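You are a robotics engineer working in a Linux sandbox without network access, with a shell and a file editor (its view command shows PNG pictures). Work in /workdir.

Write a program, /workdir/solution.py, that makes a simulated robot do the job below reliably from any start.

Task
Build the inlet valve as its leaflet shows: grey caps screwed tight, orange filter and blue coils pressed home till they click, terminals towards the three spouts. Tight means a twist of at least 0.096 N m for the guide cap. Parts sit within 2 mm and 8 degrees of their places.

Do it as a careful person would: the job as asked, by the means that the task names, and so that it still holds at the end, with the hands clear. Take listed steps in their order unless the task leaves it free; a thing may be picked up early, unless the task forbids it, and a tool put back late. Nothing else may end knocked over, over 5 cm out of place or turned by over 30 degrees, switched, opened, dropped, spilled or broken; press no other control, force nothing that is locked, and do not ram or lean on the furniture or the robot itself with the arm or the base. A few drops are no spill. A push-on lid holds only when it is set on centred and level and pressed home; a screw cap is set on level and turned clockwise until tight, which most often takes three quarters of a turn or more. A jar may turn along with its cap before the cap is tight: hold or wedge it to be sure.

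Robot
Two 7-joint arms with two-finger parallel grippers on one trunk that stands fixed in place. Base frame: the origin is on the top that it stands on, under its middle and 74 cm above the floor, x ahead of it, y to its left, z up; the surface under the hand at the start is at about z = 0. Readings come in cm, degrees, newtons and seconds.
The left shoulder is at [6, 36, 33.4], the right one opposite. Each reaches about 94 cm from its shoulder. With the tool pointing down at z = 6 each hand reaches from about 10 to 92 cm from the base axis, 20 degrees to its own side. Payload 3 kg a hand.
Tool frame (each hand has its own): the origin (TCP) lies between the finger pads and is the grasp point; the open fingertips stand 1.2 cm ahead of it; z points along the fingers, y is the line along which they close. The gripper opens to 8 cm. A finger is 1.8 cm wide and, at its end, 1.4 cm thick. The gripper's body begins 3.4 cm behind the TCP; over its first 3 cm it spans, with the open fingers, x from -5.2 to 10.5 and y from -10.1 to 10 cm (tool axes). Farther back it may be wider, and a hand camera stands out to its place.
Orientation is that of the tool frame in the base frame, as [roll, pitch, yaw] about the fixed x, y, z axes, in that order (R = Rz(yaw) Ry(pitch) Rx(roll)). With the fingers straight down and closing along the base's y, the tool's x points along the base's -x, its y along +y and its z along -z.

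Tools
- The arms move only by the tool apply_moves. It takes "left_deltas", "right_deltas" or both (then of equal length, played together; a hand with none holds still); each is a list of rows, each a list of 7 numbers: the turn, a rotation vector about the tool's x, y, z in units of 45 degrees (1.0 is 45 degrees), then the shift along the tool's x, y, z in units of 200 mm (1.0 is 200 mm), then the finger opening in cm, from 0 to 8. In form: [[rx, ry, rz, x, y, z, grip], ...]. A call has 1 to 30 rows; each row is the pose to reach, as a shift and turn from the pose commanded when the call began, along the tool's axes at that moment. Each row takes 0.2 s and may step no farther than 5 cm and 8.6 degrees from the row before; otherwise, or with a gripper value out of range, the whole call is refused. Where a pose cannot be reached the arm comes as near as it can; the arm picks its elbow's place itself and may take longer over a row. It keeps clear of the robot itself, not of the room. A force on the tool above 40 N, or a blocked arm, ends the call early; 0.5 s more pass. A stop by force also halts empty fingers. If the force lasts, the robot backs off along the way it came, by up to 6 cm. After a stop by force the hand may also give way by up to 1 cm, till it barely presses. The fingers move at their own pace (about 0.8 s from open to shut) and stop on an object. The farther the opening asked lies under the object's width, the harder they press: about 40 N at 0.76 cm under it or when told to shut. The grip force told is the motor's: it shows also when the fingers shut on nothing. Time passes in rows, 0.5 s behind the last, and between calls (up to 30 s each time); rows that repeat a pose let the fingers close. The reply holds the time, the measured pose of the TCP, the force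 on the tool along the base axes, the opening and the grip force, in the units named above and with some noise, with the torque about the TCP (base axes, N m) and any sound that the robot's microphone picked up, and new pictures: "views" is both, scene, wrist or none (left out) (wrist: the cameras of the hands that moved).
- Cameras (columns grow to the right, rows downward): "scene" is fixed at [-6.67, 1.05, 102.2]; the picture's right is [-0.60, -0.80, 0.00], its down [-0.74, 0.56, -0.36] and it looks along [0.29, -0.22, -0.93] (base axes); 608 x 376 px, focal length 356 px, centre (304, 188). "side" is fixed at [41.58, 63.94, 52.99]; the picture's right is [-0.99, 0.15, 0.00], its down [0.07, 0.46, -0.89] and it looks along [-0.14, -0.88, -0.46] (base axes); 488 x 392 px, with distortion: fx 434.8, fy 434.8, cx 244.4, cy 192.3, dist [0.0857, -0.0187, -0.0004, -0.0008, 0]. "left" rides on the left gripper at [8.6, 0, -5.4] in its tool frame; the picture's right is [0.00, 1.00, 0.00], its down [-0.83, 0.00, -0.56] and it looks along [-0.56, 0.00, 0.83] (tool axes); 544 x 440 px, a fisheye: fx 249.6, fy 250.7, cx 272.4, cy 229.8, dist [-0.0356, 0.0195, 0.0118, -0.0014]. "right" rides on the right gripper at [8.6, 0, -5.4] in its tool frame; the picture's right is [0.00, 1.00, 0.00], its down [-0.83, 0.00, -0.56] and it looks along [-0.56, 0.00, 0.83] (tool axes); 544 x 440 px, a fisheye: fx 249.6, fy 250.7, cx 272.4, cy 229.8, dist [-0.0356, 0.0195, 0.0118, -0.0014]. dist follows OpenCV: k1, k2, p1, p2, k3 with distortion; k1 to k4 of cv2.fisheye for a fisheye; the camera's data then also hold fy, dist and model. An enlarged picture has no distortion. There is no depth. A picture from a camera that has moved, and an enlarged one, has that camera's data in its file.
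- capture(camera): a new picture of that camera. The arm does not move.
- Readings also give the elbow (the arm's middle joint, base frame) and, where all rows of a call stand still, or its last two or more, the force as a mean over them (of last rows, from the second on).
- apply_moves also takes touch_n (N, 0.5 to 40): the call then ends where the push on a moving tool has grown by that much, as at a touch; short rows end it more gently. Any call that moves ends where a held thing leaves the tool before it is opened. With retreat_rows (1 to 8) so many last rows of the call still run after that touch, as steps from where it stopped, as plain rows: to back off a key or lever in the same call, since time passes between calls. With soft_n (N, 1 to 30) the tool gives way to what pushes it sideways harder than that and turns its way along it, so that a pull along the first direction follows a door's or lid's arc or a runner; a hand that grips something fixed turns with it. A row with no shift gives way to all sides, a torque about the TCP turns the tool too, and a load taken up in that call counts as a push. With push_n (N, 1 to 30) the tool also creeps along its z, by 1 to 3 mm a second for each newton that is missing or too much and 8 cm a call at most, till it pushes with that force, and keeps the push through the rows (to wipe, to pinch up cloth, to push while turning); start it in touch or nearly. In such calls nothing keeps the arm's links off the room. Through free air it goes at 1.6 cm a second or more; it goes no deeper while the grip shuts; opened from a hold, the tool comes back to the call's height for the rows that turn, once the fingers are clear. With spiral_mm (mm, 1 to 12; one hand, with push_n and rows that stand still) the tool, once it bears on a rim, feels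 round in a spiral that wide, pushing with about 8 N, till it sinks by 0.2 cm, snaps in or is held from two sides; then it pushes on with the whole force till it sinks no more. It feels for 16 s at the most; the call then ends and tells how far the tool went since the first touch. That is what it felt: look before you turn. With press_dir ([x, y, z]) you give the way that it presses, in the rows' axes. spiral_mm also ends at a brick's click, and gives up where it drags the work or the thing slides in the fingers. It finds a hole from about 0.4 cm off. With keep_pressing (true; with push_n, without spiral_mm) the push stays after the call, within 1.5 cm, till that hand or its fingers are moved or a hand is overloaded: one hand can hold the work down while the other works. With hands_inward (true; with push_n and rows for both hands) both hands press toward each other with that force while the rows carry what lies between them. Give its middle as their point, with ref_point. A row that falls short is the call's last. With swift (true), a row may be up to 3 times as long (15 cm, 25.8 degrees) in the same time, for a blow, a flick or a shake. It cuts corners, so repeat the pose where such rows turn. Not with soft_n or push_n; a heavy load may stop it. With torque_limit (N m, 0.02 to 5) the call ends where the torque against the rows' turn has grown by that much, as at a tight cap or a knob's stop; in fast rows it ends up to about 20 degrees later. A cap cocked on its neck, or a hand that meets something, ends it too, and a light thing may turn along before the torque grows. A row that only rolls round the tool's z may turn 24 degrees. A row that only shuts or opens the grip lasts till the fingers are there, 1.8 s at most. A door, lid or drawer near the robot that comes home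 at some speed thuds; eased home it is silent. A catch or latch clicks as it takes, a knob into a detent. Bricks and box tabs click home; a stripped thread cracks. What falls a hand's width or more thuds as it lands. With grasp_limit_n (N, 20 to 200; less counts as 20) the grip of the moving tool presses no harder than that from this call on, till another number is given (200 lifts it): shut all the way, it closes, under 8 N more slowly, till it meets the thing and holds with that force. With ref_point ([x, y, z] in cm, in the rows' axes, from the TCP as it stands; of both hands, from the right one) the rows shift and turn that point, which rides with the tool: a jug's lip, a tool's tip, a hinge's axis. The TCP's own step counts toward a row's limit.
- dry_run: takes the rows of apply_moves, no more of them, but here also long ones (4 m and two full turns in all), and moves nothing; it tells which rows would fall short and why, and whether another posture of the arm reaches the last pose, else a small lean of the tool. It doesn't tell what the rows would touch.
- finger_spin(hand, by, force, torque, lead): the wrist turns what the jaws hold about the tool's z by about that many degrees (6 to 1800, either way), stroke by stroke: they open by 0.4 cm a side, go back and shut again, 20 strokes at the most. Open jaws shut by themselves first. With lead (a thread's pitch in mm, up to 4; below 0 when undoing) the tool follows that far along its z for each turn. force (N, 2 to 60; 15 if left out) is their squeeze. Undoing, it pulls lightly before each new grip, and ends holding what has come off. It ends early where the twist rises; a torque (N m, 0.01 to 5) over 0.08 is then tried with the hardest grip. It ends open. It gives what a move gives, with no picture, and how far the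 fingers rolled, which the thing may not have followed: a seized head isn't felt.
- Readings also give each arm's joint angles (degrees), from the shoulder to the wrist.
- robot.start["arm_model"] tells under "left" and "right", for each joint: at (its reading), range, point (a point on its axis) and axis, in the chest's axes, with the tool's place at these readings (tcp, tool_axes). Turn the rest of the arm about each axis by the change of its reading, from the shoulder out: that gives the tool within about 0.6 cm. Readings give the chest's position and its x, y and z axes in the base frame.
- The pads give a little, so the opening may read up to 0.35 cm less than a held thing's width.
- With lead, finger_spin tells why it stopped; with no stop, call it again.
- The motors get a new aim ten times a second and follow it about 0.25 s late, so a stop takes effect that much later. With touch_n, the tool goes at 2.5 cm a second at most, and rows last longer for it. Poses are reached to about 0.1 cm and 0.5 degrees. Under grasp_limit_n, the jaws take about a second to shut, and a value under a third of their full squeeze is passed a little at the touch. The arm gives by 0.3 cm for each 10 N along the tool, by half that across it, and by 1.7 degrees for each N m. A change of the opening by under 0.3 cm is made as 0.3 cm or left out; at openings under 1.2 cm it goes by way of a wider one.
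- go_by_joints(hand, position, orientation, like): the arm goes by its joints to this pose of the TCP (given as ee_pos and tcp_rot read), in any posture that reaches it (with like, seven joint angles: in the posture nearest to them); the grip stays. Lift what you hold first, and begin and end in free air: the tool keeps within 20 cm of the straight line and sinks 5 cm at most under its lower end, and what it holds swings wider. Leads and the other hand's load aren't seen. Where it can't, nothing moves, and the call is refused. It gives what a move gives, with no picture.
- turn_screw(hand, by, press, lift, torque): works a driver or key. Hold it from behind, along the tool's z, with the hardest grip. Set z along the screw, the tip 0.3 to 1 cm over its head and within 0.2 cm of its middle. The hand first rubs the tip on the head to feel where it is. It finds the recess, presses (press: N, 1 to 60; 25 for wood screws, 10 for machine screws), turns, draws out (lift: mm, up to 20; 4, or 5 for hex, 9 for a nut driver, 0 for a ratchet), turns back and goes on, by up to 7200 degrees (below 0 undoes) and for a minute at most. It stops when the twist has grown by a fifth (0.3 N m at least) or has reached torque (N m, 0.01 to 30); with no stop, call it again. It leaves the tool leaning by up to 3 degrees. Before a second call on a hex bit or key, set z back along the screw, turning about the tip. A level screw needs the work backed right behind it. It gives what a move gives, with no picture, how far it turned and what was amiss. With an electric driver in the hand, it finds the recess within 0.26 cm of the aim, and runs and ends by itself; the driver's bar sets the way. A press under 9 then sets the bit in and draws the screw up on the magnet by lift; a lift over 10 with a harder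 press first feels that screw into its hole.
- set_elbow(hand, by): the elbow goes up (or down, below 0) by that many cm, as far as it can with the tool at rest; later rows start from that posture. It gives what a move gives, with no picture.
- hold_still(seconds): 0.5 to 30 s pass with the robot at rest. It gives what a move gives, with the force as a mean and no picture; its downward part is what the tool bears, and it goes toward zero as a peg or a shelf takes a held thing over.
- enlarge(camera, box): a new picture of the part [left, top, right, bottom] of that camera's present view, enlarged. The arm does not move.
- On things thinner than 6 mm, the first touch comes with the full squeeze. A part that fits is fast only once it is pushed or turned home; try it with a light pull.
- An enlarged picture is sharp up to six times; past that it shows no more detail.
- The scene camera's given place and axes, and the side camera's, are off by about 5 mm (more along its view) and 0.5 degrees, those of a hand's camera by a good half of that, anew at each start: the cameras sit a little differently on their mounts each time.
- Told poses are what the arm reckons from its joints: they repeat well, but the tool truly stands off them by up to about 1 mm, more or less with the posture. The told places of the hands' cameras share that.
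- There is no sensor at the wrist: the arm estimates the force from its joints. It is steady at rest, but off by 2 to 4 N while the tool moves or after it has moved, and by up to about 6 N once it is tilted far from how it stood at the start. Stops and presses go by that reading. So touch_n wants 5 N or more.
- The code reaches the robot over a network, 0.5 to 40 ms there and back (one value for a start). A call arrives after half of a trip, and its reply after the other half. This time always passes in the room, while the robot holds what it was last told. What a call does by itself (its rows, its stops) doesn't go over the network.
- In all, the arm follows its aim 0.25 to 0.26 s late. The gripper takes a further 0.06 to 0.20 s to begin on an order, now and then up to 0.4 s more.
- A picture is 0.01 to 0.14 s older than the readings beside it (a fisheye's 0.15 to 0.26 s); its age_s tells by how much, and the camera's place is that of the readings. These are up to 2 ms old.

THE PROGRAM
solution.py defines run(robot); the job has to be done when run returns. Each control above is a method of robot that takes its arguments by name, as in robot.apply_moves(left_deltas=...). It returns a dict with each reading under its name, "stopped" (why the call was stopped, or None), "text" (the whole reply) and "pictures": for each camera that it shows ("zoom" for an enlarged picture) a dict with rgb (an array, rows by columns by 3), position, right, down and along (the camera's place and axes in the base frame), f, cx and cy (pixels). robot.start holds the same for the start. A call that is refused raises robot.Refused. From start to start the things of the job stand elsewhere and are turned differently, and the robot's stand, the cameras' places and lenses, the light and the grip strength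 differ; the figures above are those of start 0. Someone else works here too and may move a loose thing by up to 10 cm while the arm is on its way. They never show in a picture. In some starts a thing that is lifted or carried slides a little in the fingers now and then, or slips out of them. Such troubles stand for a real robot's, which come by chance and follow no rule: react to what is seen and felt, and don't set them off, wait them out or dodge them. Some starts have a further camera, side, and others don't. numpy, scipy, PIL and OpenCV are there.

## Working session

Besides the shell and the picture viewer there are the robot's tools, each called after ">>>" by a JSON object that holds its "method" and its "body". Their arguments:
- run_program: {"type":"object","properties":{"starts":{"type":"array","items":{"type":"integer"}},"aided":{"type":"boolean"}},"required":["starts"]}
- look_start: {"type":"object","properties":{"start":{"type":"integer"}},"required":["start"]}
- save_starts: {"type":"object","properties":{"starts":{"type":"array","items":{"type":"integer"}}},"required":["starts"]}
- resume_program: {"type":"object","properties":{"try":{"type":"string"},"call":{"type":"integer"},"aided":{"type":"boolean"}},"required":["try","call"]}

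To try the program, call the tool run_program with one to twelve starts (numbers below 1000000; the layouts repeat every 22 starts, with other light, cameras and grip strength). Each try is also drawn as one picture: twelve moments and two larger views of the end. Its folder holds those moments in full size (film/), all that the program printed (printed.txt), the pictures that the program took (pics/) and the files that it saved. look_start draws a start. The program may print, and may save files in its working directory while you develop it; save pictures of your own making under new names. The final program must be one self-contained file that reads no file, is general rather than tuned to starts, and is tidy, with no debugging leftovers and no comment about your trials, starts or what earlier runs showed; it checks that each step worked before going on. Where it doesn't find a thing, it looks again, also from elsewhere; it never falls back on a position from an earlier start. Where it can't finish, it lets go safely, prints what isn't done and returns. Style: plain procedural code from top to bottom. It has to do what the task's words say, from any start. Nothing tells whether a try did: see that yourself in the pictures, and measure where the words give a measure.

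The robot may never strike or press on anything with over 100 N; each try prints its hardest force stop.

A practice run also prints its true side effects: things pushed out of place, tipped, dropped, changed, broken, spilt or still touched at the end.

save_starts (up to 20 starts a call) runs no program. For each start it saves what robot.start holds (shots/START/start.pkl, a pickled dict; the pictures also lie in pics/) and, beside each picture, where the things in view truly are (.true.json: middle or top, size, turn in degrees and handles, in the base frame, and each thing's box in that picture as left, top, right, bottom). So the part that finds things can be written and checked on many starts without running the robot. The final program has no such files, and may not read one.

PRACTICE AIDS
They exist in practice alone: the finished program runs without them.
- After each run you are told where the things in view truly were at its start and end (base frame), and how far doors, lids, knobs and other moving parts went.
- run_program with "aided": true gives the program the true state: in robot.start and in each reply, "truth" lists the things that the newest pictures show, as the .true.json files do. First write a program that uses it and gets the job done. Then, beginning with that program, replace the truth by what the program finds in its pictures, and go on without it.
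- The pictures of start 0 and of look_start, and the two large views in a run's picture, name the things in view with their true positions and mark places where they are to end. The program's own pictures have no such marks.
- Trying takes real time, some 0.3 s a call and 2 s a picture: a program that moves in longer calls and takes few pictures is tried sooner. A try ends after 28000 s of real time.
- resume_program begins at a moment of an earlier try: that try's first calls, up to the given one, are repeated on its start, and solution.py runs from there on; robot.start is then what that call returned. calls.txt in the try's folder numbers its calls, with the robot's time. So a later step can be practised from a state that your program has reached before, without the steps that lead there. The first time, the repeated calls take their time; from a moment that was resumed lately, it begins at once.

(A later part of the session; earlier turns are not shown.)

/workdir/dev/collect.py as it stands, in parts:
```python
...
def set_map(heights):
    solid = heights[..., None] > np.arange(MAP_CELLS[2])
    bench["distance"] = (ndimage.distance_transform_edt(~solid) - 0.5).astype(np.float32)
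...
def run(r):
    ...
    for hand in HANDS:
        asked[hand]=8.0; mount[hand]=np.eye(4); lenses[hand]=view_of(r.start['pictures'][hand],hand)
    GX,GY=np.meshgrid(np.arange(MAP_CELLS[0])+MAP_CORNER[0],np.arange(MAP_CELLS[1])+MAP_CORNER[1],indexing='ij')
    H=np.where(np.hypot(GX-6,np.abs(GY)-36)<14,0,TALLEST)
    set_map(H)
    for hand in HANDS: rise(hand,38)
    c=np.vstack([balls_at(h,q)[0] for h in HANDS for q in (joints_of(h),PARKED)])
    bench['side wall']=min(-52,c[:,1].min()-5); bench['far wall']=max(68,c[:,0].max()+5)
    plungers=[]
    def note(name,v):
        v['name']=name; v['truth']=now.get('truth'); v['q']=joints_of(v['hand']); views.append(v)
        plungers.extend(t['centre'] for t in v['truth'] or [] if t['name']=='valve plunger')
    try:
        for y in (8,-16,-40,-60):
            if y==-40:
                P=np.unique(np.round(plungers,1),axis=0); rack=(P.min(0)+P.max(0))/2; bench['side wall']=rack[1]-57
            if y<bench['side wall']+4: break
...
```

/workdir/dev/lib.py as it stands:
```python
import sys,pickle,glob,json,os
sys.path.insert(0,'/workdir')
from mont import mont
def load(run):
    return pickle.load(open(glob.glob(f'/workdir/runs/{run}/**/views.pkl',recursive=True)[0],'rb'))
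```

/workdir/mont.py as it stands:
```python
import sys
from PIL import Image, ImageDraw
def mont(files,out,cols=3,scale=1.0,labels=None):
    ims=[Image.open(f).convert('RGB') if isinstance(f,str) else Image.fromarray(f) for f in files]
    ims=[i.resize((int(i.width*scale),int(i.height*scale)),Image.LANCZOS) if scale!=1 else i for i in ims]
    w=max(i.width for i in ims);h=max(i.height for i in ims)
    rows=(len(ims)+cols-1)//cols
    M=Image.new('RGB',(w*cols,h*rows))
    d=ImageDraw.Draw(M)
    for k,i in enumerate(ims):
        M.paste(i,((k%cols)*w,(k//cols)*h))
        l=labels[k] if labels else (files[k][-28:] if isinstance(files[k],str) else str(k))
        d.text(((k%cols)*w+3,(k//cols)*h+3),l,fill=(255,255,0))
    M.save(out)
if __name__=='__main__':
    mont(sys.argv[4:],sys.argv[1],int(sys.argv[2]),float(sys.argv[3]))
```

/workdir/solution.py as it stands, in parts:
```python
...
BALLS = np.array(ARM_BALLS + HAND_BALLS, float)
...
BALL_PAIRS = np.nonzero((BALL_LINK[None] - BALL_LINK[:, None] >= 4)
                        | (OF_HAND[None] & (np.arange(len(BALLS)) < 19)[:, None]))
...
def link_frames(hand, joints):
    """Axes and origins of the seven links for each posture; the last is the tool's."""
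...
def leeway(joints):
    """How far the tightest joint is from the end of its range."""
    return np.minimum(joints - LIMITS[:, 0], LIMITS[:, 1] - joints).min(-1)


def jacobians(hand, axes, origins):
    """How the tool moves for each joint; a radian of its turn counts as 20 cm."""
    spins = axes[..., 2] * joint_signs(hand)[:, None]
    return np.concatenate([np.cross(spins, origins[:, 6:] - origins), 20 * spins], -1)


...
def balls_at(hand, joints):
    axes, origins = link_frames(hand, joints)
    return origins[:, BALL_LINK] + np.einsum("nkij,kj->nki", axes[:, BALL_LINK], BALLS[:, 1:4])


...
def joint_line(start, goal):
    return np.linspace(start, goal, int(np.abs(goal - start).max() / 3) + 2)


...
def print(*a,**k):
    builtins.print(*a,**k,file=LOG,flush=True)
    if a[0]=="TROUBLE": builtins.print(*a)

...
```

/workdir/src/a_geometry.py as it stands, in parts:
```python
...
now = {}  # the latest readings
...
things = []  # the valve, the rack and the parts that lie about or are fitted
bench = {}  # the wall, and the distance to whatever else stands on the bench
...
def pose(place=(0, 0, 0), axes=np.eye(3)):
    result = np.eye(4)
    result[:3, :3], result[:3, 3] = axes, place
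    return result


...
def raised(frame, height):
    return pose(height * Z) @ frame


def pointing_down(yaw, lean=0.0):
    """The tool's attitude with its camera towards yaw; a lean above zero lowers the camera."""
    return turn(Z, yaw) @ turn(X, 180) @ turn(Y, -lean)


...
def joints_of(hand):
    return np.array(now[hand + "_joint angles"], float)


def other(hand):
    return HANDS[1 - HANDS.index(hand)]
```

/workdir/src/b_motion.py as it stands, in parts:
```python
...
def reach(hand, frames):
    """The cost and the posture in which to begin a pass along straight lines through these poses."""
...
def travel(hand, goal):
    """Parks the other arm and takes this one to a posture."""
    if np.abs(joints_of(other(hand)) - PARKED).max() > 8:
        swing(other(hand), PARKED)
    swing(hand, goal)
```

>>> {"method": "run_program", "body": {"starts": [3,4,5,7,8,9,10,11,12,13,14,15], "aided": true}}

```text
start 3: the program ran to its end; ended at 79 s after 62 calls; force stops 0; side effects: none; picture: runs/018_start3/film.png
truly, at the start (base frame, cm): valve diaphragm middle [15.9, -17.7, 0.7], turned -50.0 degrees; valve plunger middle [25.3, -11.0, 1.9], turned 90.0 degrees; valve diaphragm middle [41.3, -10.4, 0.7], turned -78.0 degrees; valve plunger middle [29.5, -11.0, 1.9], turned 90.0 degrees; valve diaphragm middle [18.7, -32.9, 0.7], turned -56.0 degrees; valve plunger middle [33.7, -11.0, 1.9], turned 90.0 degrees; guide cap middle [47.4, -61.8, 1.3], turned 16.0 degrees; valve coil middle [44.5, -38.7, 1.4], turned 76.0 degrees; guide cap middle [43.4, -27.9, 1.3], turned 124.0 degrees; valve coil middle [25.6, -57.2, 1.4], turned -63.0 degrees; guide cap middle [17.5, -42.9, 1.3], turned -83.0 degrees; valve coil middle [44.0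, -52.3, 1.4], turned -7.0 degrees; inlet filter middle [41.3, -16.5, 1.4], turned 71.0 degrees; valve leaflet middle [61.1, -32.5, 13.3], turned -95.0 degrees; blue plug middle [32.4, 1.8, 3.1], turned 90.0 degrees; brown plug middle [28.6, 1.8, 3.1], turned 90.0 degrees
truly, at the end (base frame, cm): valve diaphragm middle [15.9, -17.7, 0.7], turned -50.0 degrees; valve plunger middle [25.3, -11.0, 1.9], turned 90.0 degrees; valve diaphragm middle [41.3, -10.4, 0.7], turned -78.0 degrees; valve plunger middle [29.5, -11.0, 1.9], turned 90.0 degrees; valve diaphragm middle [18.7, -32.9, 0.7], turned -56.0 degrees; valve plunger middle [33.7, -11.0, 1.9], turned 90.0 degrees; guide cap middle [47.4, -61.8, 1.3], turned 16.0 degrees; valve coil middle [44.5, -38.7, 1.4], turned 76.0 degrees; guide cap middle [43.4, -27.9, 1.3], turned 124.0 degrees; valve coil middle [25.6, -57.2, 1.4], turned -63.0 degrees; guide cap middle [17.5, -42.9, 1.3], turned -83.0 degrees; valve coil middle [44.0, -52.3, 1.4], turned -7.0 degrees; inlet filter middle [41.3, -16.5, 1.4], turned 71.0 degrees; valve leaflet middle [61.1, -32.5, 13.3], turned -95.0 degrees; green plug middle [24.8, 1.8, 3.1], turned 90.0 degrees; brown plug middle [28.6, 1.8, 3.1], turned 90.0 degrees

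start 4: the program ran to its end; ended at 65 s after 56 calls; force stops 0; side effects: none; picture: runs/018_start4/film.png
truly, at the start (base frame, cm): valve diaphragm middle [33.5, -40.9, 0.7], turned -89.0 degrees; valve plunger middle [25.3, -1.0, 1.9], turned 90.0 degrees; valve diaphragm middle [15.8, -11.5, 0.7], turned -115.0 degrees; valve plunger middle [29.5, -1.0, 1.9], turned 90.0 degrees; valve diaphragm middle [48.9, 2.0, 0.7], turned -12.0 degrees; valve plunger middle [33.7, -1.0, 1.9], turned 90.0 degrees; guide cap middle [21.4, -28.8, 1.3], turned -32.0 degrees; valve coil middle [39.3, -50.7, 1.4], turned 80.0 degrees; guide cap middle [22.4, -51.7, 1.3], turned 78.0 degrees; valve coil middle [43.4, -25.5, 1.4], turned 21.0 degrees; guide cap middle [41.1, -13.7, 1.3], turned 148.0 degrees; valve coil middle [22.6, -38.9, 1.4], turned -25.0 degrees; inlet filter middle [44.2, 6.1, 1.4], turned -8.0 degrees; valve leaflet middle [60.8, -23.4, 13.3], turned -95.0 degrees; blue plug middle [32.4, 11.8, 3.1], turned 90.0 degrees; brown plug middle [28.6, 11.8, 3.1], turned 90.0 degrees
truly, at the end (base frame, cm): valve diaphragm middle [33.5, -40.9, 0.7], turned -89.0 degrees; valve plunger middle [25.3, -1.0, 1.9], turned 90.0 degrees; valve diaphragm middle [15.8, -11.5, 0.7], turned -115.0 degrees; valve plunger middle [29.5, -1.0, 1.9], turned 90.0 degrees; valve diaphragm middle [48.9, 2.0, 0.7], turned -12.0 degrees; valve plunger middle [33.7, -1.0, 1.9], turned 90.0 degrees; guide cap middle [21.4, -28.8, 1.3], turned -32.0 degrees; valve coil middle [39.3, -50.7, 1.4], turned 80.0 degrees; guide cap middle [22.4, -51.7, 1.3], turned 78.0 degrees; valve coil middle [43.4, -25.5, 1.4], turned 21.0 degrees; guide cap middle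 [41.1, -13.7, 1.3], turned 148.0 degrees; valve coil middle [22.6, -38.9, 1.4], turned -25.0 degrees; inlet filter middle [44.2, 6.1, 1.4], turned -8.0 degrees; valve leaflet middle [60.8, -23.4, 13.3], turned -95.0 degrees; blue plug middle [32.4, 11.8, 3.1], turned 90.0 degrees; brown plug middle [28.6, 11.8, 3.1], turned 90.0 degrees

start 5: the program ran to its end; ended at 61 s after 50 calls; force stops 0; side effects: none; picture: runs/018_start5/film.png
truly, at the start (base frame, cm): valve diaphragm middle [10.8, -19.8, 0.7], turned 148.0 degrees; valve plunger middle [25.3, -11.0, 1.9], turned 90.0 degrees; valve diaphragm middle [36.1, -17.5, 0.7], turned -95.0 degrees; valve plunger middle [29.5, -11.0, 1.9], turned 90.0 degrees; valve diaphragm middle [20.4, -20.7, 0.7], turned -141.0 degrees; valve plunger middle [33.7, -11.0, 1.9], turned 90.0 degrees; guide cap middle [28.3, -46.9, 1.3], turned -53.0 degrees; valve coil middle [18.0, -38.8, 1.4], turned 129.0 degrees; guide cap middle [45.7, -57.1, 1.3], turned 22.0 degrees; valve coil middle [20.8, -62.9, 1.4], turned -69.0 degrees; guide cap middle [30.4, -52.1, 1.3], turned 19.0 degrees; valve coil middle [56.5, -61.0, 1.4], turned 82.0 degrees; inlet filter middle [36.3, -52.4, 1.4], turned 92.0 degrees; valve leaflet middle [57.8, -29.6, 13.3], turned -84.0 degrees; blue plug middle [32.4, 1.8, 3.1], turned 90.0 degrees; brown plug middle [28.6, 1.8, 3.1], turned 90.0 degrees
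truly, at the end (base frame, cm): valve diaphragm middle [10.8, -19.8, 0.7], turned 148.0 degrees; valve plunger middle [25.3, -11.0, 1.9], turned 90.0 degrees; valve diaphragm middle [36.1, -17.5, 0.7], turned -95.0 degrees; valve plunger middle [29.5, -11.0, 1.9], turned 90.0 degrees; valve diaphragm middle [20.4, -20.7, 0.7], turned -141.0 degrees; valve plunger middle [33.7, -11.0, 1.9], turned 90.0 degrees; guide cap middle [28.3, -46.9, 1.3], turned -53.0 degrees; valve coil middle [18.0, -38.8, 1.4], turned 129.0 degrees; guide cap middle [45.7, -57.1, 1.3], turned 22.0 degrees; valve coil middle [20.8, -62.9, 1.4], turned -69.0 degrees; guide cap middle [30.4, -52.1, 1.3], turned 19.0 degrees; valve coil middle [56.5, -61.0, 1.4], turned 82.0 degrees; inlet filter middle [36.3, -52.4, 1.4], turned 92.0 degrees
TROUBLE go_by_joints was refused: it found no way there; nothing moved

start 7: the program ran to its end; ended at 48 s after 46 calls; force stops 0; side effects: none; picture: runs/018_start7/film.png
truly, at the start (base frame, cm): valve diaphragm middle [45.8, -38.7, 0.7], turned 65.0 degrees; valve plunger middle [25.3, -21.0, 1.9], turned 90.0 degrees; valve diaphragm middle [41.0, -26.0, 0.7], turned -144.0 degrees; valve plunger middle [29.5, -21.0, 1.9], turned 90.0 degrees; valve diaphragm middle [46.6, -28.4, 0.7], turned 2.0 degrees; valve plunger middle [33.7, -21.0, 1.9], turned 90.0 degrees; guide cap middle [44.4, -50.1, 1.3], turned 19.0 degrees; valve coil middle [23.6, -48.0, 1.4], turned 114.0 degrees; guide cap middle [16.3, -55.6, 1.3], turned -156.0 degrees; valve coil middle [25.2, -59.6, 1.4], turned -31.0 degrees; guide cap middle [34.2, -62.4, 1.3], turned 8.0 degrees; valve coil middle [17.1, -45.3, 1.4], turned -87.0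 degrees; inlet filter middle [11.5, -21.1, 1.4], turned 40.0 degrees; blue plug middle [32.4, -8.2, 3.1], turned 90.0 degrees; brown plug middle [28.6, -8.2, 3.1], turned 90.0 degrees; valve leaflet middle [60.3, -42.2, 13.3], turned -87.0 degrees
truly, at the end (base frame, cm): valve diaphragm middle [45.8, -38.7, 0.7], turned 65.0 degrees; valve plunger middle [25.3, -21.0, 1.9], turned 90.0 degrees; valve diaphragm middle [41.0, -26.0, 0.7], turned -144.0 degrees; valve plunger middle [29.5, -21.0, 1.9], turned 90.0 degrees; valve diaphragm middle [46.6, -28.4, 0.7], turned 2.0 degrees; valve plunger middle [33.7, -21.0, 1.9], turned 90.0 degrees; guide cap middle [44.4, -50.1, 1.3], turned 19.0 degrees; valve coil middle [23.6, -48.0, 1.4], turned 114.0 degrees; guide cap middle [16.3, -55.6, 1.3], turned -156.0 degrees; valve coil middle [25.2, -59.6, 1.4], turned -31.0 degrees; guide cap middle [34.2, -62.4, 1.3], turned 8.0 degrees; valve coil middle [17.1, -45.3, 1.4], turned -87.0 degrees; inlet filter middle [11.5, -21.1, 1.4], turned 40.0 degrees; valve leaflet middle [60.3, -42.2, 13.3], turned -87.0 degrees; blue plug middle [32.4, -8.2, 3.1], turned 90.0 degrees; brown plug middle [28.6, -8.2, 3.1], turned 90.0 degrees

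start 8: the program ran to its end; ended at 44 s after 45 calls; force stops 0; side effects: none; picture: runs/018_start8/film.png
truly, at the start (base frame, cm): valve diaphragm middle [39.8, -14.4, 0.7], turned -177.0 degrees; valve plunger middle [25.3, -21.0, 1.9], turned 90.0 degrees; valve diaphragm middle [19.4, -27.3, 0.7], turned 86.0 degrees; valve plunger middle [29.5, -21.0, 1.9], turned 90.0 degrees; valve diaphragm middle [23.2, -32.0, 0.7], turned -47.0 degrees; valve plunger middle [33.7, -21.0, 1.9], turned 90.0 degrees; guide cap middle [15.8, -56.9, 1.3], turned 56.0 degrees; valve coil middle [18.2, -44.0, 1.4], turned -90.0 degrees; guide cap middle [24.5, -52.0, 1.8], turned 34.0 degrees; valve coil middle [45.6, -42.6, 1.4], turned 138.0 degrees; guide cap middle [42.4, -35.1, 1.3], turned -27.0 degrees; valve coil middle [45.0, -52.4, 1.4], turned 171.0 degrees; inlet filter middle [40.7, -18.8, 1.4], turned -107.0 degrees; valve leaflet middle [61.4, -41.6, 13.3], turned -85.0 degrees; blue plug middle [32.4, -8.2, 3.1], turned 90.0 degrees; brown plug middle [28.6, -8.2, 3.1], turned 90.0 degrees
truly, at the end (base frame, cm): valve diaphragm middle [39.8, -14.4, 0.7], turned -177.0 degrees; valve plunger middle [25.3, -21.0, 1.9], turned 90.0 degrees; valve diaphragm middle [19.4, -27.3, 0.7], turned 86.0 degrees; valve plunger middle [29.5, -21.0, 1.9], turned 90.0 degrees; valve diaphragm middle [23.2, -32.0, 0.7], turned -47.0 degrees; valve plunger middle [33.7, -21.0, 1.9], turned 90.0 degrees; guide cap middle [15.8, -56.9, 1.3], turned 56.0 degrees; valve coil middle [18.2, -44.0, 1.4], turned -90.0 degrees; guide cap middle [24.5, -52.0, 1.8], turned 34.0 degrees; valve coil middle [45.6, -42.6, 1.4], turned 138.0 degrees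; guide cap middle [42.4, -35.1, 1.3], turned -27.0 degrees; valve coil middle [45.0, -52.4, 1.4], turned 171.0 degrees; inlet filter middle [40.7, -18.8, 1.4], turned -107.0 degrees; valve leaflet middle [61.4, -41.6, 13.3], turned -85.0 degrees; blue plug middle [32.4, -8.2, 3.1], turned 90.0 degrees; brown plug middle [28.6, -8.2, 3.1], turned 90.0 degrees

start 9: the program ran to its end; ended at 70 s after 57 calls; force stops 0; side effects: none; picture: runs/018_start9/film.png
truly, at the start (base frame, cm): valve diaphragm middle [21.3, -14.7, 0.7], turned -152.0 degrees; valve plunger middle [25.3, -1.0, 1.9], turned 90.0 degrees; valve diaphragm middle [44.2, -16.4, 0.7], turned -57.0 degrees; valve plunger middle [29.5, -1.0, 1.9], turned 90.0 degrees; valve diaphragm middle [40.2, -1.4, 0.7], turned 119.0 degrees; valve plunger middle [33.7, -1.0, 1.9], turned 90.0 degrees; guide cap middle [29.9, -9.0, 1.3], turned 59.0 degrees; valve coil middle [26.9, -54.0, 1.4], turned -121.0 degrees; guide cap middle [43.0, -40.6, 1.3], turned -89.0 degrees; valve coil middle [13.9, -21.9, 1.4], turned 175.0 degrees; guide cap middle [32.0, -42.6, 1.3], turned 34.0 degrees; valve coil middle [17.8, -35.1, 1.4], turned -95.0 degrees; inlet filter middle [18.0, -3.6, 1.4], turned -47.0 degrees; valve leaflet middle [60.7, -14.1, 13.3], turned -93.0 degrees; blue plug middle [32.4, 11.8, 3.1], turned 90.0 degrees; brown plug middle [28.6, 11.8, 3.1], turned 90.0 degrees
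truly, at the end (base frame, cm): valve diaphragm middle [21.3, -14.7, 0.7], turned -152.0 degrees; valve plunger middle [25.3, -1.0, 1.9], turned 90.0 degrees; valve diaphragm middle [44.2, -16.4, 0.7], turned -57.0 degrees; valve plunger middle [29.5, -1.0, 1.9], turned 90.0 degrees; valve diaphragm middle [40.2, -1.4, 0.7], turned 119.0 degrees; valve plunger middle [33.7, -1.0, 1.9], turned 90.0 degrees; guide cap middle [29.9, -9.0, 1.3], turned 59.0 degrees; valve coil middle [26.9, -54.0, 1.4], turned -121.0 degrees; guide cap middle [43.0, -40.6, 1.3], turned -89.0 degrees; valve coil middle [13.9, -21.9, 1.4], turned 175.0 degrees; guide cap middle [32.0, -42.6, 1.3], turned 34.0 degrees; valve coil middle [17.8, -35.1, 1.4], turned -95.0 degrees; inlet filter middle [18.0, -3.6, 1.4], turned -47.0 degrees; valve leaflet middle [60.7, -14.1, 13.3], turned -93.0 degrees; blue plug middle [32.4, 11.8, 3.1], turned 90.0 degrees; brown plug middle [28.6, 11.8, 3.1], turned 90.0 degrees

start 10: the program ran to its end; ended at 26 s after 27 calls; force stops 0; side effects: none; picture: runs/018_start10/film.png
truly, at the start (base frame, cm): valve diaphragm middle [40.7, -20.8, 0.7], turned -103.0 degrees; valve plunger middle [25.3, -21.0, 1.9], turned 90.0 degrees; valve diaphragm middle [20.9, -44.2, 0.7], turned 174.0 degrees; valve plunger middle [29.5, -21.0, 1.9], turned 90.0 degrees; valve diaphragm middle [11.7, -47.7, 0.7], turned -55.0 degrees; valve plunger middle [33.7, -21.0, 1.9], turned 90.0 degrees; guide cap middle [9.3, -58.6, 1.3], turned 108.0 degrees; valve coil middle [23.0, -56.0, 1.4], turned -159.0 degrees; guide cap middle [44.8, -43.9, 1.3], turned -170.0 degrees; valve coil middle [31.4, -27.8, 1.4], turned -82.0 degrees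; guide cap middle [41.8, -63.2, 1.3], turned 170.0 degrees; valve coil middle [26.3, -63.5, 1.4], turned -3.0 degrees; inlet filter middle [20.6, -27.1, 1.4], turned 100.0 degrees; blue plug middle [32.4, -8.2, 3.1], turned 90.0 degrees; brown plug middle [28.6, -8.2, 3.1], turned 90.0 degrees; green plug middle [24.8, -8.2, 3.1], turned 90.0 degrees
truly, at the end (base frame, cm): valve diaphragm middle [40.7, -20.8, 0.7], turned -103.0 degrees; valve plunger middle [25.3, -21.0, 1.9], turned 90.0 degrees; valve diaphragm middle [20.9, -44.2, 0.7], turned 174.0 degrees; valve plunger middle [29.5, -21.0, 1.9], turned 90.0 degrees; valve diaphragm middle [11.7, -47.7, 0.7], turned -55.0 degrees; valve plunger middle [33.7, -21.0, 1.9], turned 90.0 degrees; guide cap middle [9.3, -58.6, 1.3], turned 108.0 degrees; valve coil middle [23.0, -56.0, 1.4], turned -159.0 degrees; guide cap middle [44.8, -43.9, 1.3], turned -170.0 degrees; valve coil middle [31.4, -27.8, 1.4], turned -82.0 degrees; guide cap middle [41.8, -63.2, 1.3], turned 170.0 degrees; valve coil middle [26.3, -63.5, 1.4], turned -3.0 degrees; inlet filter middle [20.6, -27.1, 1.4], turned 100.0 degrees; valve leaflet middle [61.1, -49.1, 13.3], turned -89.0 degrees
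TROUBLE go_by_joints was refused: it found no way there; nothing moved

start 11: the program ran to its end; ended at 68 s after 57 calls; force stops 0; side effects: none; picture: runs/018_start11/film.png
truly, at the start (base frame, cm): valve diaphragm middle [39.6, -4.9, 0.7], turned 25.0 degrees; valve plunger middle [25.3, -1.0, 1.9], turned 90.0 degrees; valve diaphragm middle [23.5, -39.1, 0.7], turned 75.0 degrees; valve plunger middle [29.5, -1.0, 1.9], turned 90.0 degrees; valve diaphragm middle [18.8, -7.2, 0.7], turned -125.0 degrees; valve plunger middle [33.7, -1.0, 1.9], turned 90.0 degrees; guide cap middle [28.4, -49.0, 1.3], turned 163.0 degrees; valve coil middle [17.8, -33.9, 1.4], turned 120.0 degrees; guide cap middle [43.9, -19.8, 1.3], turned -99.0 degrees; valve coil middle [18.5, -25.7, 1.4], turned -133.0 degrees; guide cap middle [53.0, -45.5, 1.3], turned 153.0 degrees; valve coil middle [42.4, -40.8, 1.4], turned 119.0 degrees; inlet filter middle [46.9, -27.0, 1.4], turned -120.0 degrees; valve leaflet middle [60.4, -17.7, 13.3], turned -91.0 degrees; blue plug middle [32.4, 11.8, 3.1], turned 90.0 degrees; brown plug middle [28.6, 11.8, 3.1], turned 90.0 degrees
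truly, at the end (base frame, cm): valve diaphragm middle [39.6, -4.9, 0.7], turned 25.0 degrees; valve plunger middle [25.3, -1.0, 1.9], turned 90.0 degrees; valve diaphragm middle [23.5, -39.1, 0.7], turned 75.0 degrees; valve plunger middle [29.5, -1.0, 1.9], turned 90.0 degrees; valve diaphragm middle [18.8, -7.2, 0.7], turned -125.0 degrees; valve plunger middle [33.7, -1.0, 1.9], turned 90.0 degrees; guide cap middle [28.4, -49.0, 1.3], turned 163.0 degrees; valve coil middle [17.8, -33.9, 1.4], turned 120.0 degrees; guide cap middle [43.9, -19.8, 1.3], turned -99.0 degrees; valve coil middle [18.5, -25.7, 1.4], turned -133.0 degrees; guide cap middle [53.0, -45.5, 1.3], turned 153.0 degrees; valve coil middle [42.4, -40.8, 1.4], turned 119.0 degrees; inlet filter middle [46.9, -27.0, 1.4], turned -120.0 degrees; valve leaflet middle [60.4, -17.7, 13.3], turned -91.0 degrees; blue plug middle [32.4, 11.8, 3.1], turned 90.0 degrees; brown plug middle [28.6, 11.8, 3.1], turned 90.0 degrees

start 12: the program ran to its end; ended at 68 s after 56 calls; force stops 0; side effects: none; picture: runs/018_start12/film.png
truly, at the start (base frame, cm): valve diaphragm middle [15.9, 5.6, 0.7], turned -128.0 degrees; valve plunger middle [25.3, -1.0, 1.9], turned 90.0 degrees; valve diaphragm middle [15.9, -24.4, 0.7], turned -75.0 degrees; valve plunger middle [29.5, -1.0, 1.9], turned 90.0 degrees; valve diaphragm middle [29.3, -10.4, 0.7], turned -93.0 degrees; valve plunger middle [33.7, -1.0, 1.9], turned 90.0 degrees; guide cap middle [41.2, -19.3, 1.3], turned -132.0 degrees; valve coil middle [23.7, -46.6, 1.4], turned 140.0 degrees; guide cap middle [20.1, -13.2, 1.3], turned -149.0 degrees; valve coil middle [42.0, -43.3, 1.4], turned -82.0 degrees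; guide cap middle [42.9, -27.0, 1.3], turned 109.0 degrees; valve coil middle [45.4, -52.2, 1.4], turned 66.0 degrees; inlet filter middle [22.0, -19.6, 1.4], turned -18.0 degrees; valve leaflet middle [60.2, -24.6, 13.3], turned -96.0 degrees; blue plug middle [32.4, 11.8, 3.1], turned 90.0 degrees; brown plug middle [28.6, 11.8, 3.1], turned 90.0 degrees
truly, at the end (base frame, cm): valve diaphragm middle [15.9, 5.6, 0.7], turned -128.0 degrees; valve plunger middle [25.3, -1.0, 1.9], turned 90.0 degrees; valve diaphragm middle [15.9, -24.4, 0.7], turned -75.0 degrees; valve plunger middle [29.5, -1.0, 1.9], turned 90.0 degrees; valve diaphragm middle [29.3, -10.4, 0.7], turned -93.0 degrees; valve plunger middle [33.7, -1.0, 1.9], turned 90.0 degrees; guide cap middle [41.2, -19.3, 1.3], turned -132.0 degrees; valve coil middle [23.7, -46.6, 1.4], turned 140.0 degrees; guide cap middle [20.1, -13.2, 1.3], turned -149.0 degrees; valve coil middle [42.0, -43.3, 1.4], turned -82.0 degrees; guide cap middle [42.9, -27.0, 1.3], turned 109.0 degrees; valve coil middle [45.4, -52.2, 1.4], turned 66.0 degrees; inlet filter middle [22.0, -19.6, 1.4], turned -18.0 degrees; valve leaflet middle [60.2, -24.6, 13.3], turned -96.0 degrees; blue plug middle [32.4, 11.8, 3.1], turned 90.0 degrees; brown plug middle [28.6, 11.8, 3.1], turned 90.0 degrees

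start 13: the program ran to its end; ended at 66 s after 56 calls; force stops 0; side effects: none; picture: runs/018_start13/film.png
truly, at the start (base frame, cm): valve diaphragm middle [22.0, -32.1, 0.7], turned -48.0 degrees; valve plunger middle [25.3, -1.0, 1.9], turned 90.0 degrees; valve diaphragm middle [15.5, -16.0, 0.7], turned -54.0 degrees; valve plunger middle [29.5, -1.0, 1.9], turned 90.0 degrees; valve diaphragm middle [28.4, 6.9, 0.7], turned -179.0 degrees; valve plunger middle [33.7, -1.0, 1.9], turned 90.0 degrees; guide cap middle [8.5, -24.2, 1.3], turned -102.0 degrees; valve coil middle [18.2, -51.3, 1.4], turned -11.0 degrees; guide cap middle [17.4, -41.6, 1.3], turned 77.0 degrees; valve coil middle [45.6, -35.9, 1.4], turned -170.0 degrees; guide cap middle [39.8, -47.2, 1.3], turned 45.0 degrees; valve coil middle [25.3, -40.0, 1.4], turned 108.0 degrees; inlet filter middle [20.9, -23.9, 1.4], turned -141.0 degrees; valve leaflet middle [61.0, -27.7, 13.3], turned -90.0 degrees; blue plug middle [32.4, 11.8, 3.1], turned 90.0 degrees; brown plug middle [28.6, 11.8, 3.1], turned 90.0 degrees
truly, at the end (base frame, cm): valve diaphragm middle [22.0, -32.1, 0.7], turned -48.0 degrees; valve plunger middle [25.3, -1.0, 1.9], turned 90.0 degrees; valve diaphragm middle [15.5, -16.0, 0.7], turned -54.0 degrees; valve plunger middle [29.5, -1.0, 1.9], turned 90.0 degrees; valve diaphragm middle [28.4, 6.9, 0.7], turned -179.0 degrees; valve plunger middle [33.7, -1.0, 1.9], turned 90.0 degrees; guide cap middle [8.5, -24.2, 1.3], turned -102.0 degrees; valve coil middle [18.2, -51.3, 1.4], turned -11.0 degrees; guide cap middle [17.4, -41.6, 1.3], turned 77.0 degrees; valve coil middle [45.6, -35.9, 1.4], turned -170.0 degrees;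 guide cap middle [39.8, -47.2, 1.3], turned 45.0 degrees; valve coil middle [25.3, -40.0, 1.4], turned 108.0 degrees; inlet filter middle [20.9, -23.9, 1.4], turned -141.0 degrees; valve leaflet middle [61.0, -27.7, 13.3], turned -90.0 degrees; blue plug middle [32.4, 11.8, 3.1], turned 90.0 degrees; brown plug middle [28.6, 11.8, 3.1], turned 90.0 degrees

start 14: the program ran to its end; ended at 69 s after 56 calls; force stops 0; side effects: none; picture: runs/018_start14/film.png
truly, at the start (base frame, cm): valve diaphragm middle [43.3, -26.1, 0.7], turned -122.0 degrees; valve plunger middle [25.3, -1.0, 1.9], turned 90.0 degrees; valve diaphragm middle [22.3, -17.2, 0.7], turned -125.0 degrees; valve plunger middle [29.5, -1.0, 1.9], turned 90.0 degrees; valve diaphragm middle [24.0, -30.8, 0.7], turned 24.0 degrees; valve plunger middle [33.7, -1.0, 1.9], turned 90.0 degrees; guide cap middle [41.4, -50.4, 1.3], turned -57.0 degrees; valve coil middle [19.3, -55.0, 1.4], turned -115.0 degrees; guide cap middle [46.1, -41.4, 1.3], turned -73.0 degrees; valve coil middle [16.6, -25.8, 1.4], turned 56.0 degrees; guide cap middle [34.8, -40.1, 1.3], turned 130.0 degrees; valve coil middle [27.9, -48.9, 1.4], turned -14.0 degrees; inlet filter middle [16.2, -4.2, 1.4], turned -79.0 degrees; valve leaflet middle [61.5, -26.4, 13.3], turned -89.0 degrees; blue plug middle [32.4, 11.8, 3.1], turned 90.0 degrees; brown plug middle [28.6, 11.8, 3.1], turned 90.0 degrees
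truly, at the end (base frame, cm): valve diaphragm middle [43.3, -26.1, 0.7], turned -122.0 degrees; valve plunger middle [25.3, -1.0, 1.9], turned 90.0 degrees; valve diaphragm middle [22.3, -17.2, 0.7], turned -125.0 degrees; valve plunger middle [29.5, -1.0, 1.9], turned 90.0 degrees; valve diaphragm middle [24.0, -30.8, 0.7], turned 24.0 degrees; valve plunger middle [33.7, -1.0, 1.9], turned 90.0 degrees; guide cap middle [41.4, -50.4, 1.3], turned -57.0 degrees; valve coil middle [19.3, -55.0, 1.4], turned -115.0 degrees; guide cap middle [46.1, -41.4, 1.3], turned -73.0 degrees; valve coil middle [16.6, -25.8, 1.4], turned 56.0 degrees; guide cap middle [34.8, -40.1, 1.3], turned 130.0 degrees; valve coil middle [27.9, -48.9, 1.4], turned -14.0 degrees; inlet filter middle [16.2, -4.2, 1.4], turned -79.0 degrees; valve leaflet middle [61.5, -26.4, 13.3], turned -89.0 degrees; blue plug middle [32.4, 11.8, 3.1], turned 90.0 degrees; brown plug middle [28.6, 11.8, 3.1], turned 90.0 degrees

start 15: the program ran to its end; ended at 50 s after 46 calls; force stops 0; side effects: none; picture: runs/018_start15/film.png
truly, at the start (base frame, cm): valve diaphragm middle [43.8, -24.2, 0.7], turned 123.0 degrees; valve plunger middle [25.3, -21.0, 1.9], turned 90.0 degrees; valve diaphragm middle [20.2, -14.0, 0.7], turned -165.0 degrees; valve plunger middle [29.5, -21.0, 1.9], turned 90.0 degrees; valve diaphragm middle [35.8, -26.1, 0.7], turned 50.0 degrees; valve plunger middle [33.7, -21.0, 1.9], turned 90.0 degrees; guide cap middle [14.1, -51.4, 1.3], turned 147.0 degrees; valve coil middle [43.3, -45.8, 1.4], turned -163.0 degrees; guide cap middle [43.4, -58.9, 1.3], turned -112.0 degrees; valve coil middle [23.4, -70.1, 1.4], turned 44.0 degrees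; guide cap middle [19.9, -37.0, 1.3], turned 122.0 degrees; valve coil middle [43.5, -33.2, 1.4], turned -16.0 degrees; inlet filter middle [20.8, -26.2, 1.4], turned 94.0 degrees; valve leaflet middle [60.7, -52.6, 13.3], turned -98.0 degrees; blue plug middle [32.4, -8.2, 3.1], turned 90.0 degrees; brown plug middle [28.6, -8.2, 3.1], turned 90.0 degrees
truly, at the end (base frame, cm): valve diaphragm middle [43.8, -24.2, 0.7], turned 123.0 degrees; valve plunger middle [25.3, -21.0, 1.9], turned 90.0 degrees; valve diaphragm middle [20.2, -14.0, 0.7], turned -165.0 degrees; valve plunger middle [29.5, -21.0, 1.9], turned 90.0 degrees; valve diaphragm middle [35.8, -26.1, 0.7], turned 50.0 degrees; valve plunger middle [33.7, -21.0, 1.9], turned 90.0 degrees; guide cap middle [14.1, -51.4, 1.3], turned 147.0 degrees; valve coil middle [43.3, -45.8, 1.4], turned -163.0 degrees; guide cap middle [43.4, -58.9, 1.3], turned -112.0 degrees; valve coil middle [23.4, -70.1, 1.4], turned 44.0 degrees; guide cap middle [19.9, -37.0, 1.3], turned 122.0 degrees; valve coil middle [43.5, -33.2, 1.4], turned -16.0 degrees; inlet filter middle [20.8, -26.2, 1.4], turned 94.0 degrees; valve leaflet middle [60.7, -52.6, 13.3], turned -98.0 degrees; blue plug middle [32.4, -8.2, 3.1], turned 90.0 degrees; brown plug middle [28.6, -8.2, 3.1], turned 90.0 degrees
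```

```bash
cd /workdir; tail -qn1 runs/018*/log.txt
```

```text
done 23.9 65
done 68.2 112
done 67.9 108
done 65.5 115
done 68.7 117
done 50.1 98
done 79.3 140
done 64.6 112
done 60.6 100
done 47.6 90
done 44.2 87
done 69.6 114
```

```bash
cd /workdir; for s in 5 10; do tail -n4 runs/018_start$s/log.txt | cut -c1-200; tail -n4 runs/018_start$s/calls.txt | cut -c1-420; done
```

```text
   up [  74.7   13.4  -78.7  154.  -149.   -26.7 -121.8] [-0.1 -0.2 -0.8] 48.1
calib left 2.1 [ 57.1  47.2  18.2  77.  -15.6  58.3 -72. ]
TROUBLE go_by_joints was refused: it found no way there; nothing moved
done 60.6 100
46 53.5 s go_by_joints
47 55.5 s go_by_joints
48 57.1 s go_by_joints
49 60.6 s go_by_joints
survey -60 right 4.3 [ -0.3 -10.5 -28.2 128.4 -19.6  92.6 -22. ] 1.3 22.9 50
calib right 7.9 [  50.6   15.7  -77.3  152.5 -145.9  -28.2   33. ]
TROUBLE go_by_joints was refused: it found no way there; nothing moved
done 23.9 65
23 23.9 s hold_still
24 23.9 s capture
25 23.9 s enlarge
26 23.9 s enlarge
```

```bash
cd /workdir && python3 - <<'E'
s=open('dev/collect.py').read()
a=s.index("    plungers=[]")
s=s[:a]+'''    P=np.array([t['centre'] for t in r.start['truth'] if t['name']=='valve plunger']); rack=(P.min(0)+P.max(0))/2; bench['side wall']=rack[1]-57
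    seat=np.array([26.0 if rack[1]>2 else 31.0,rack[1]-22.5,0])
    H[GX<50]=0; H[(GY>rack[1]+10)&(GX>15)&(GX<50)]=10; H[GX>=48]=np.where(GY[GX>=48]>rack[1]+10,14,np.minimum(28,2+(GX[GX>=48]-48)*2.6)); set_map(H)
    things.append(dict(kind='valve',pose=pose(seat)))
    legs=[]; real=r.go_by_joints
    class P:
        Refused=r.Refused
        def __getattr__(s,n): return getattr(r,n)
        def go_by_joints(s,**k):
            L=dict(hand=k['hand'],a=joints_of(k['hand']),b=np.array(k['like']),o=joints_of(other(k['hand'])),t=now['time_s']); legs.append(L)
            try: x=real(**k)
            except r.Refused as e: L['why']=str(e); raise
            L['got']=np.array(x[k['hand']+'_joint angles']); L['dt']=x['time_s']-L['t']; L['text']=x['text']; return x
    robot=P(); rng=np.random.default_rng(); hand='right'
    while time.time()-t0<520:
        if rng.random()<.2: hand=other(hand)
        p=np.array([rng.uniform(10,46),rng.uniform(rack[1]-48,rack[1]+8),rng.choice([12,14])])
        if rng.random()<.4: p[:2]=seat[:2]+rng.normal(0,3,2)
        T=pose(p)@pointing_down(rng.uniform(0,360),rng.choice([0,0,0,20,-30,-55]))
        c,q=reach(hand,[T,raised(T,-5)])
        if q is None or c>12: continue
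        try: travel(hand,q)
        except Trouble as e: legs.append(dict(trouble=str(e)))
    pickle.dump(legs,open('views.pkl','wb')); print(len(legs),sum('why' in l for l in legs))
'''
open('dev/legs.py','w').write(s)
E
cat src/a_geometry.py src/b_motion.py src/c_camera.py dev/legs.py > solution.py
```

```text
(no output)
```

>>> {"method": "run_program", "body": {"starts": [1,2], "aided": true}}

```text
start 1: the program ran to its end; ended at 467 s after 192 calls; force stops 0; side effects: none; picture: runs/019_start1/film.png
truly, at the start (base frame, cm): valve diaphragm middle [44.0, -41.8, 0.7], turned -115.0 degrees; valve plunger middle [25.3, -21.0, 1.9], turned 90.0 degrees; valve diaphragm middle [16.9, -17.3, 0.7], turned -147.0 degrees; valve plunger middle [29.5, -21.0, 1.9], turned 90.0 degrees; valve diaphragm middle [13.8, -55.1, 0.7], turned 12.0 degrees; valve plunger middle [33.7, -21.0, 1.9], turned 90.0 degrees; guide cap middle [24.4, -61.2, 1.3], turned 20.0 degrees; valve coil middle [19.2, -36.8, 1.4], turned 160.0 degrees; guide cap middle [49.7, -70.1, 1.3], turned -14.0 degrees; valve coil middle [18.2, -69.5, 1.4], turned 121.0 degrees; guide cap middle [44.5, -50.2, 1.3], turned -79.0 degrees; valve coil middle [37.0, -69.1, 1.4], turned 157.0 degrees; inlet filter middle [46.2, -16.5, 1.4], turned 130.0 degrees; valve leaflet middle [62.1, -34.7, 13.3], turned -93.0 degrees; blue plug middle [32.4, -8.2, 3.1], turned 90.0 degrees; brown plug middle [28.6, -8.2, 3.1], turned 90.0 degrees
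truly, at the end (base frame, cm): valve diaphragm middle [44.0, -41.8, 0.7], turned -115.0 degrees; valve plunger middle [25.3, -21.0, 1.9], turned 90.0 degrees; valve diaphragm middle [16.9, -17.3, 0.7], turned -147.0 degrees; valve plunger middle [29.5, -21.0, 1.9], turned 90.0 degrees; valve diaphragm middle [13.8, -55.1, 0.7], turned 12.0 degrees; valve plunger middle [33.7, -21.0, 1.9], turned 90.0 degrees; guide cap middle [24.4, -61.2, 1.3], turned 20.0 degrees; valve coil middle [19.2, -36.8, 1.4], turned 160.0 degrees; guide cap middle [49.7, -70.1, 1.3], turned -14.0 degrees; guide cap middle [44.5, -50.2, 1.3], turned -79.0 degrees; valve coil middle [37.0, -69.1, 1.4], turned 157.0 degrees; inlet filter middle [46.2, -16.5, 1.4], turned 130.0 degrees; black plug middle [21.0, -8.2, 3.1], turned 90.0 degrees; green plug middle [24.8, -8.2, 3.1], turned 90.0 degrees; brown plug middle [28.6, -8.2, 3.1], turned 90.0 degrees; blue plug middle [32.4, -8.2, 3.1], turned 90.0 degrees
203 13

start 2: the program ran to its end; ended at 522 s after 202 calls; force stops 0; side effects: none; picture: runs/019_start2/film.png
truly, at the start (base frame, cm): valve diaphragm middle [42.5, -7.0, 0.7], turned -13.0 degrees; valve plunger middle [25.3, -1.0, 1.9], turned 90.0 degrees; valve diaphragm middle [46.6, 3.0, 0.7], turned 71.0 degrees; valve plunger middle [29.5, -1.0, 1.9], turned 90.0 degrees; valve diaphragm middle [20.2, -10.2, 0.7], turned 145.0 degrees; valve plunger middle [33.7, -1.0, 1.9], turned 90.0 degrees; guide cap middle [36.8, -47.5, 1.3], turned -3.0 degrees; valve coil middle [21.9, -35.0, 1.4], turned -127.0 degrees; guide cap middle [12.4, -49.4, 1.3], turned -149.0 degrees; valve coil middle [32.7, -41.0, 1.4], turned 22.0 degrees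; guide cap middle [15.7, -18.4, 1.3], turned 118.0 degrees; valve coil middle [45.3, -32.9, 1.4], turned 91.0 degrees; inlet filter middle [46.3, -16.4, 1.4], turned 97.0 degrees; valve leaflet middle [61.4, -25.5, 13.3], turned -92.0 degrees; blue plug middle [32.4, 11.8, 3.1], turned 90.0 degrees; brown plug middle [28.6, 11.8, 3.1], turned 90.0 degrees
truly, at the end (base frame, cm): valve diaphragm middle [42.5, -7.0, 0.7], turned -13.0 degrees; valve plunger middle [25.3, -1.0, 1.9], turned 90.0 degrees; valve diaphragm middle [46.6, 3.0, 0.7], turned 71.0 degrees; valve plunger middle [29.5, -1.0, 1.9], turned 90.0 degrees; valve diaphragm middle [20.2, -10.2, 0.7], turned 145.0 degrees; valve plunger middle [33.7, -1.0, 1.9], turned 90.0 degrees; guide cap middle [36.8, -47.5, 1.3], turned -3.0 degrees; valve coil middle [21.9, -35.0, 1.4], turned -127.0 degrees; guide cap middle [12.4, -49.4, 1.3], turned -149.0 degrees; valve coil middle [32.7, -41.0, 1.4], turned 22.0 degrees; guide cap middle [15.7, -18.4, 1.3], turned 118.0 degrees; valve coil middle [45.3, -32.9, 1.4], turned 91.0 degrees; inlet filter middle [46.3, -16.4, 1.4], turned 97.0 degrees; blue plug middle [32.4, 11.8, 3.1], turned 90.0 degrees; brown plug middle [28.6, 11.8, 3.1], turned 90.0 degrees; green plug middle [24.8, 11.8, 3.1], turned 90.0 degrees
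204 4
```

```bash
cd /workdir && cat > t3.py <<'E'
exec(open('solution.py').read())
import sys; sys.path.insert(0,'dev')
from lib import load
L=load('019_start1')+load('019_start2')
print([l['trouble'] for l in L if 'trouble' in l and 'refused' not in l['trouble']])
L=[l for l in L if 'a' in l]
def feat(l):
    q=joint_line(l['a'],l['b']); c=balls_at(l['hand'],q); a,b=BALL_PAIRS; r=BALLS[:,4]
    own=(norm(c[:,a]-c[:,b],axis=-1)-r[a]-r[b]); i=np.unravel_index(own.argmin(),own.shape)
    par=(norm(c[:,:,None]-balls_at(other(l['hand']),l['o'])[0],axis=-1)-r-r[:,None]).min()
    P=link_frames(l['hand'],q)[1][:,6]; stray=norm(P-np.linspace(P[0],P[-1],len(P)),axis=1).max(); sink=min(P[0,2],P[-1,2])-P[:,2].min()
    ag=np.linalg.svd(jacobians(l['hand'],*link_frames(l['hand'],q[-1])),compute_uv=False)[0,-1]
    return np.array([own.min(),own[-1].min(),par,stray,sink,leeway(l['b']),ag,np.abs(l['b']-l['a']).max()]),(a[i[1]],b[i[1]])
print('own ownend partner stray sink lee ag span')
for l in L:
    if 'why' in l: f,p=feat(l); print(l['hand'][0],l['a'].round(),l['b'].round(),f,*p,l['why'][:22])
G=[l for l in L if 'got' in l]; F=np.array([feat(l)[0] for l in G]); print(np.percentile(F,[0,2,10,50,90,100],axis=0))
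d=np.array([np.abs(l['got']-l['b']).max() for l in G]); print('dev',np.percentile(d,[50,90,97,100]))
for l,x,f in zip(G,d,F):
    if x>12: print(l['hand'][0],l['a'].round(),l['b'].round(),l['got'].round(),f,round(l['dt'],1))
dt=np.array([l['dt'] for l in G]); k=np.polyfit(F[:,7],dt,1); res=dt-np.polyval(k,F[:,7]); print(k*100,np.percentile(res,[0,10,50,90,97,100]))
for l,x,f in zip(G,res,F):
    if x>1: print('slow',l['hand'][0],l['a'].round(),l['b'].round(),f,round(x,1))
print(G[0]['text'][-300:])
E
python3 t3.py
```

```text
[]
own ownend partner stray sink lee ag span
r [-37. -10.  34. 166. -64. -24.  20.] [-75.  25.  82. 166. -68.  21.   4.] [ 7.4  7.4 45.5  5.6  0.8  8.   4.8 48.6] 5 22 it found no way there;
r [ -53.   54.   74.  147.  -14.  112. -137.] [ -99.   61.  102.  166.  -64.   84. -162.] [ 5.1  7.6 39.5  3.1  0.5  8.1 10.3 50.5] 3 43 it found no way there;
r [ -53.   54.   74.  147.  -14.  112. -137.] [ -65.   23.   96.  166.  -64.  101. -124.] [ 4.1  7.4 39.5  2.9  0.7  8.   4.3 50.7] 3 43 it found no way there;
r [-61.  38. 106. 138. -98.  51.   5.] [-82.  79.  94. 163. -83.  81.  33.] [ 8.8  8.8 29.   6.4  0.  10.7 10.9 41.6] 5 22 it found no way there;
r [-89.  15.  88. 157. 145. -27. -11.] [-142.   32.  109.  164.  154.  -11.  -32.] [ 1.4  1.4 47.6  1.9  0.5 10.3  5.9 53.3] 5 23 it found no way there;
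l [  60.   45.    5.   69.    8.   32. -113.] [ 96.  36. -24. 101.  11.  76. -12.] [ 16.7  16.7   4.1   6.    0.   63.1   9.2 100.8] 18 39 it found no way there;
l [ 50.   4.   6.  94.  -3.  98. -58.] [117.  29. -44. 116.  34.  75.   8.] [14.8 17.8  4.4  4.9  0.  47.5  9.7 66.8] 18 39 it found no way there;
r [ 113.   49. -150.  165. -117.   25. -119.] [ 141.   22. -114.  166. -156.  -12. -152.] [ 0.3  0.3 32.1 10.4  0.   7.7  4.2 38.9] 0 23 it found no way there;
r [-66.  33. 109. 150. -43.  72.  32.] [-81.  59.  92. 163. -79.  61.  38.] [ 8.9  8.9 33.2  2.3  0.  11.  10.8 35.5] 5 22 it found no way there;
l [ 19.   2.  11. 120.   8.  50.  21.] [ 69.  50.  12.  72. -11.  59.  18.] [19.  19.   1.6  8.   0.  48.8  6.7 50.5] 18 37 it found no way there;
r [-133.   44.   83.  145.  -61.  107. -143.] [-143.   91.  107.  166.  -70.   93. -178.] [ 7.7  7.7 47.6  4.2  1.8  8.  10.6 46.8] 5 22 it found no way there;
l [ 56.  17. -12. 106.  -0.  98.  37.] [ 87.  64. -29.  51.  27.  70. 113.] [13.  17.5  6.   6.8  0.   6.   4.1 75.8] 18 37 it found no way there;
l [ 56.  17. -12. 106.  -0.  98.  37.] [ 74.  66.   3.  42.  -2.  72. -87.] [ 13.2  15.9   6.2   6.3   0.   33.2   2.6 124.2] 18 37 it found no way there;
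r [  28.    7.   15.  138. -151.  -22.  -40.] [-81.  28. 124. 169. -70.  58. -32.] [  6.4   6.4  25.4   9.3   3.1   4.6   9.1 109.8] 1 19 it found no way there;
r [  2.  13.  50. 100. -34.  38.  46.] [ -35.   34.   91.  164. -101.   30.   83.] [ 8.4  8.4  4.3 10.2  0.  10.1  5.8 67.6] 5 22 it found no way there;
l [ 25.  24.  42. 122. -10.  23. -30.] [ 88.  37. -19.  96.  15.  49.  48.] [17.8 17.8  7.5  4.1  1.8 61.8  9.  77.8] 18 37 it found no way there;
r [ -3. -23.  25. 142. -74.  44.   2.] [  -6.  -21.   50.  170. -148.    1.    3.] [-0.6 -0.6 34.8  9.2  0.   4.3  3.9 74. ] 5 23 it found no way there;
[[  1.3   1.4   1.    0.1   0.    4.1   0.8   5. ]
 [  2.9   3.3   2.8   0.2   0.    4.5   1.7  13.3]
 [  4.5   6.3   5.1   1.    0.    7.9   3.3  30.9]
 [ 13.3  15.9  24.2   5.1   0.   31.7   8.5  57. ]
 [ 18.3  19.6  46.   10.9   0.6  59.   10.9 113.2]
 [ 21.1  21.1  53.   14.9   2.9  80.7  15.1 269.1]]
dev [ 1.3  4.5  7.5 61.8]
r [-90. -12.  64. 148. 116. -19.  61.] [-80. -57.  55. 146.  79.  -7.  11.] [-77. -50.  54. 137. 110. -14. -25.] [15.6 19.7 29.2  4.8  0.  25.9  1.8 50.1] 2.6
r [-22. -35.  -1. 147. -84.   2. -66.] [-77. -81.  53. 147.  -6.  30.   3.] [-34. -45.  32. 141. -68.  60.  44.] [14.9 20.  20.9  9.4  0.  18.5 11.4 77.5] 3.2
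l [ 23.  30.  54. 129. -71.  30.  77.] [  57.   62.   22.   84.  -16.  -15. -192.] [  58.   62.   19.   82.  -27.  -15. -179.] [ 18.5  18.9   2.9   4.3   0.   17.    5.5 269.1] 6.9
[  2.1 123.6] [-0.7 -0.4 -0.2  0.5  0.8 14.9]
slow r [  30.   12.  -57.  148. -156.  -28.   46.] [-40. -11.  37. 166. -64. -25.  21.] [ 8.6  8.9 45.5  6.6  0.2  8.   2.3 94.2] 3.4
slow r [100.  63. -96. 161.  54.  88. -41.] [ 80.  38. -73. 156.  39.  94. -42.] [ 7.   7.2 23.1  1.6  0.2 18.2  7.9 24.2] 2.8
slow r [ -53.   54.   74.  147.  -14.  112. -137.] [ -67.   29.  103.  159.  -23.   88. -109.] [ 5.2  6.8 36.2  0.6  0.  15.3  6.7 29.1] 1.3
slow r [ -47.  -15.   91.  157. -144.  -27. -129.] [ -35.  -12.   54.  155. -148.  -25. -100.] [ 5.4  6.8 34.9  0.9  0.   8.   3.  37.4] 3.1
slow r [ -2.   6. -26. 154.  15.  76.   3.] [ -2.  -7. -28. 153.   9.  87.  10.] [11.6 11.6 46.   0.2  0.  20.6 11.4 13.5] 1.3
slow r [  89.   41.  -88.  152. -153.  -25.   59.] [ 123.   33.  -76.  121. -156.  -25.   41.] [ 7.2 18.4 25.1  7.4  0.   8.   8.6 33.8] 14.9
slow r [ -0. -25.   0. 115.   0.  85.  -0.] [-67.  11.  42. 130. -31.  97. -71.] [12.  12.  46.   5.8  0.  43.8  9.6 70.9] 1.4
slow r [ -33.  -41.   91.  161. -151.  -24.   68.] [   7.  -21.   22.  163. -105.   16.    8.] [ 3.6  7.9 30.6  7.1  0.  10.6  4.  69. ] 1.3
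-0.6]
right_wrist_torque: [-0.4, -0.18, 0.07]
right_opening: 8.01
right_gripper_force: 0.0
right_joint angles: [4.7, -48.8, -12.9, 152.5, -10.0, 75.7, -1.5]
right_elbow: [-12.21, -39.28, 60.29]
chest position: [-0.0, 0.01, 33.42]
chest axes: [[1.0, 0.0003, 0.0], [-0.0003, 1.0, 0.0], [0.0, 0.0, 1.0]]
```

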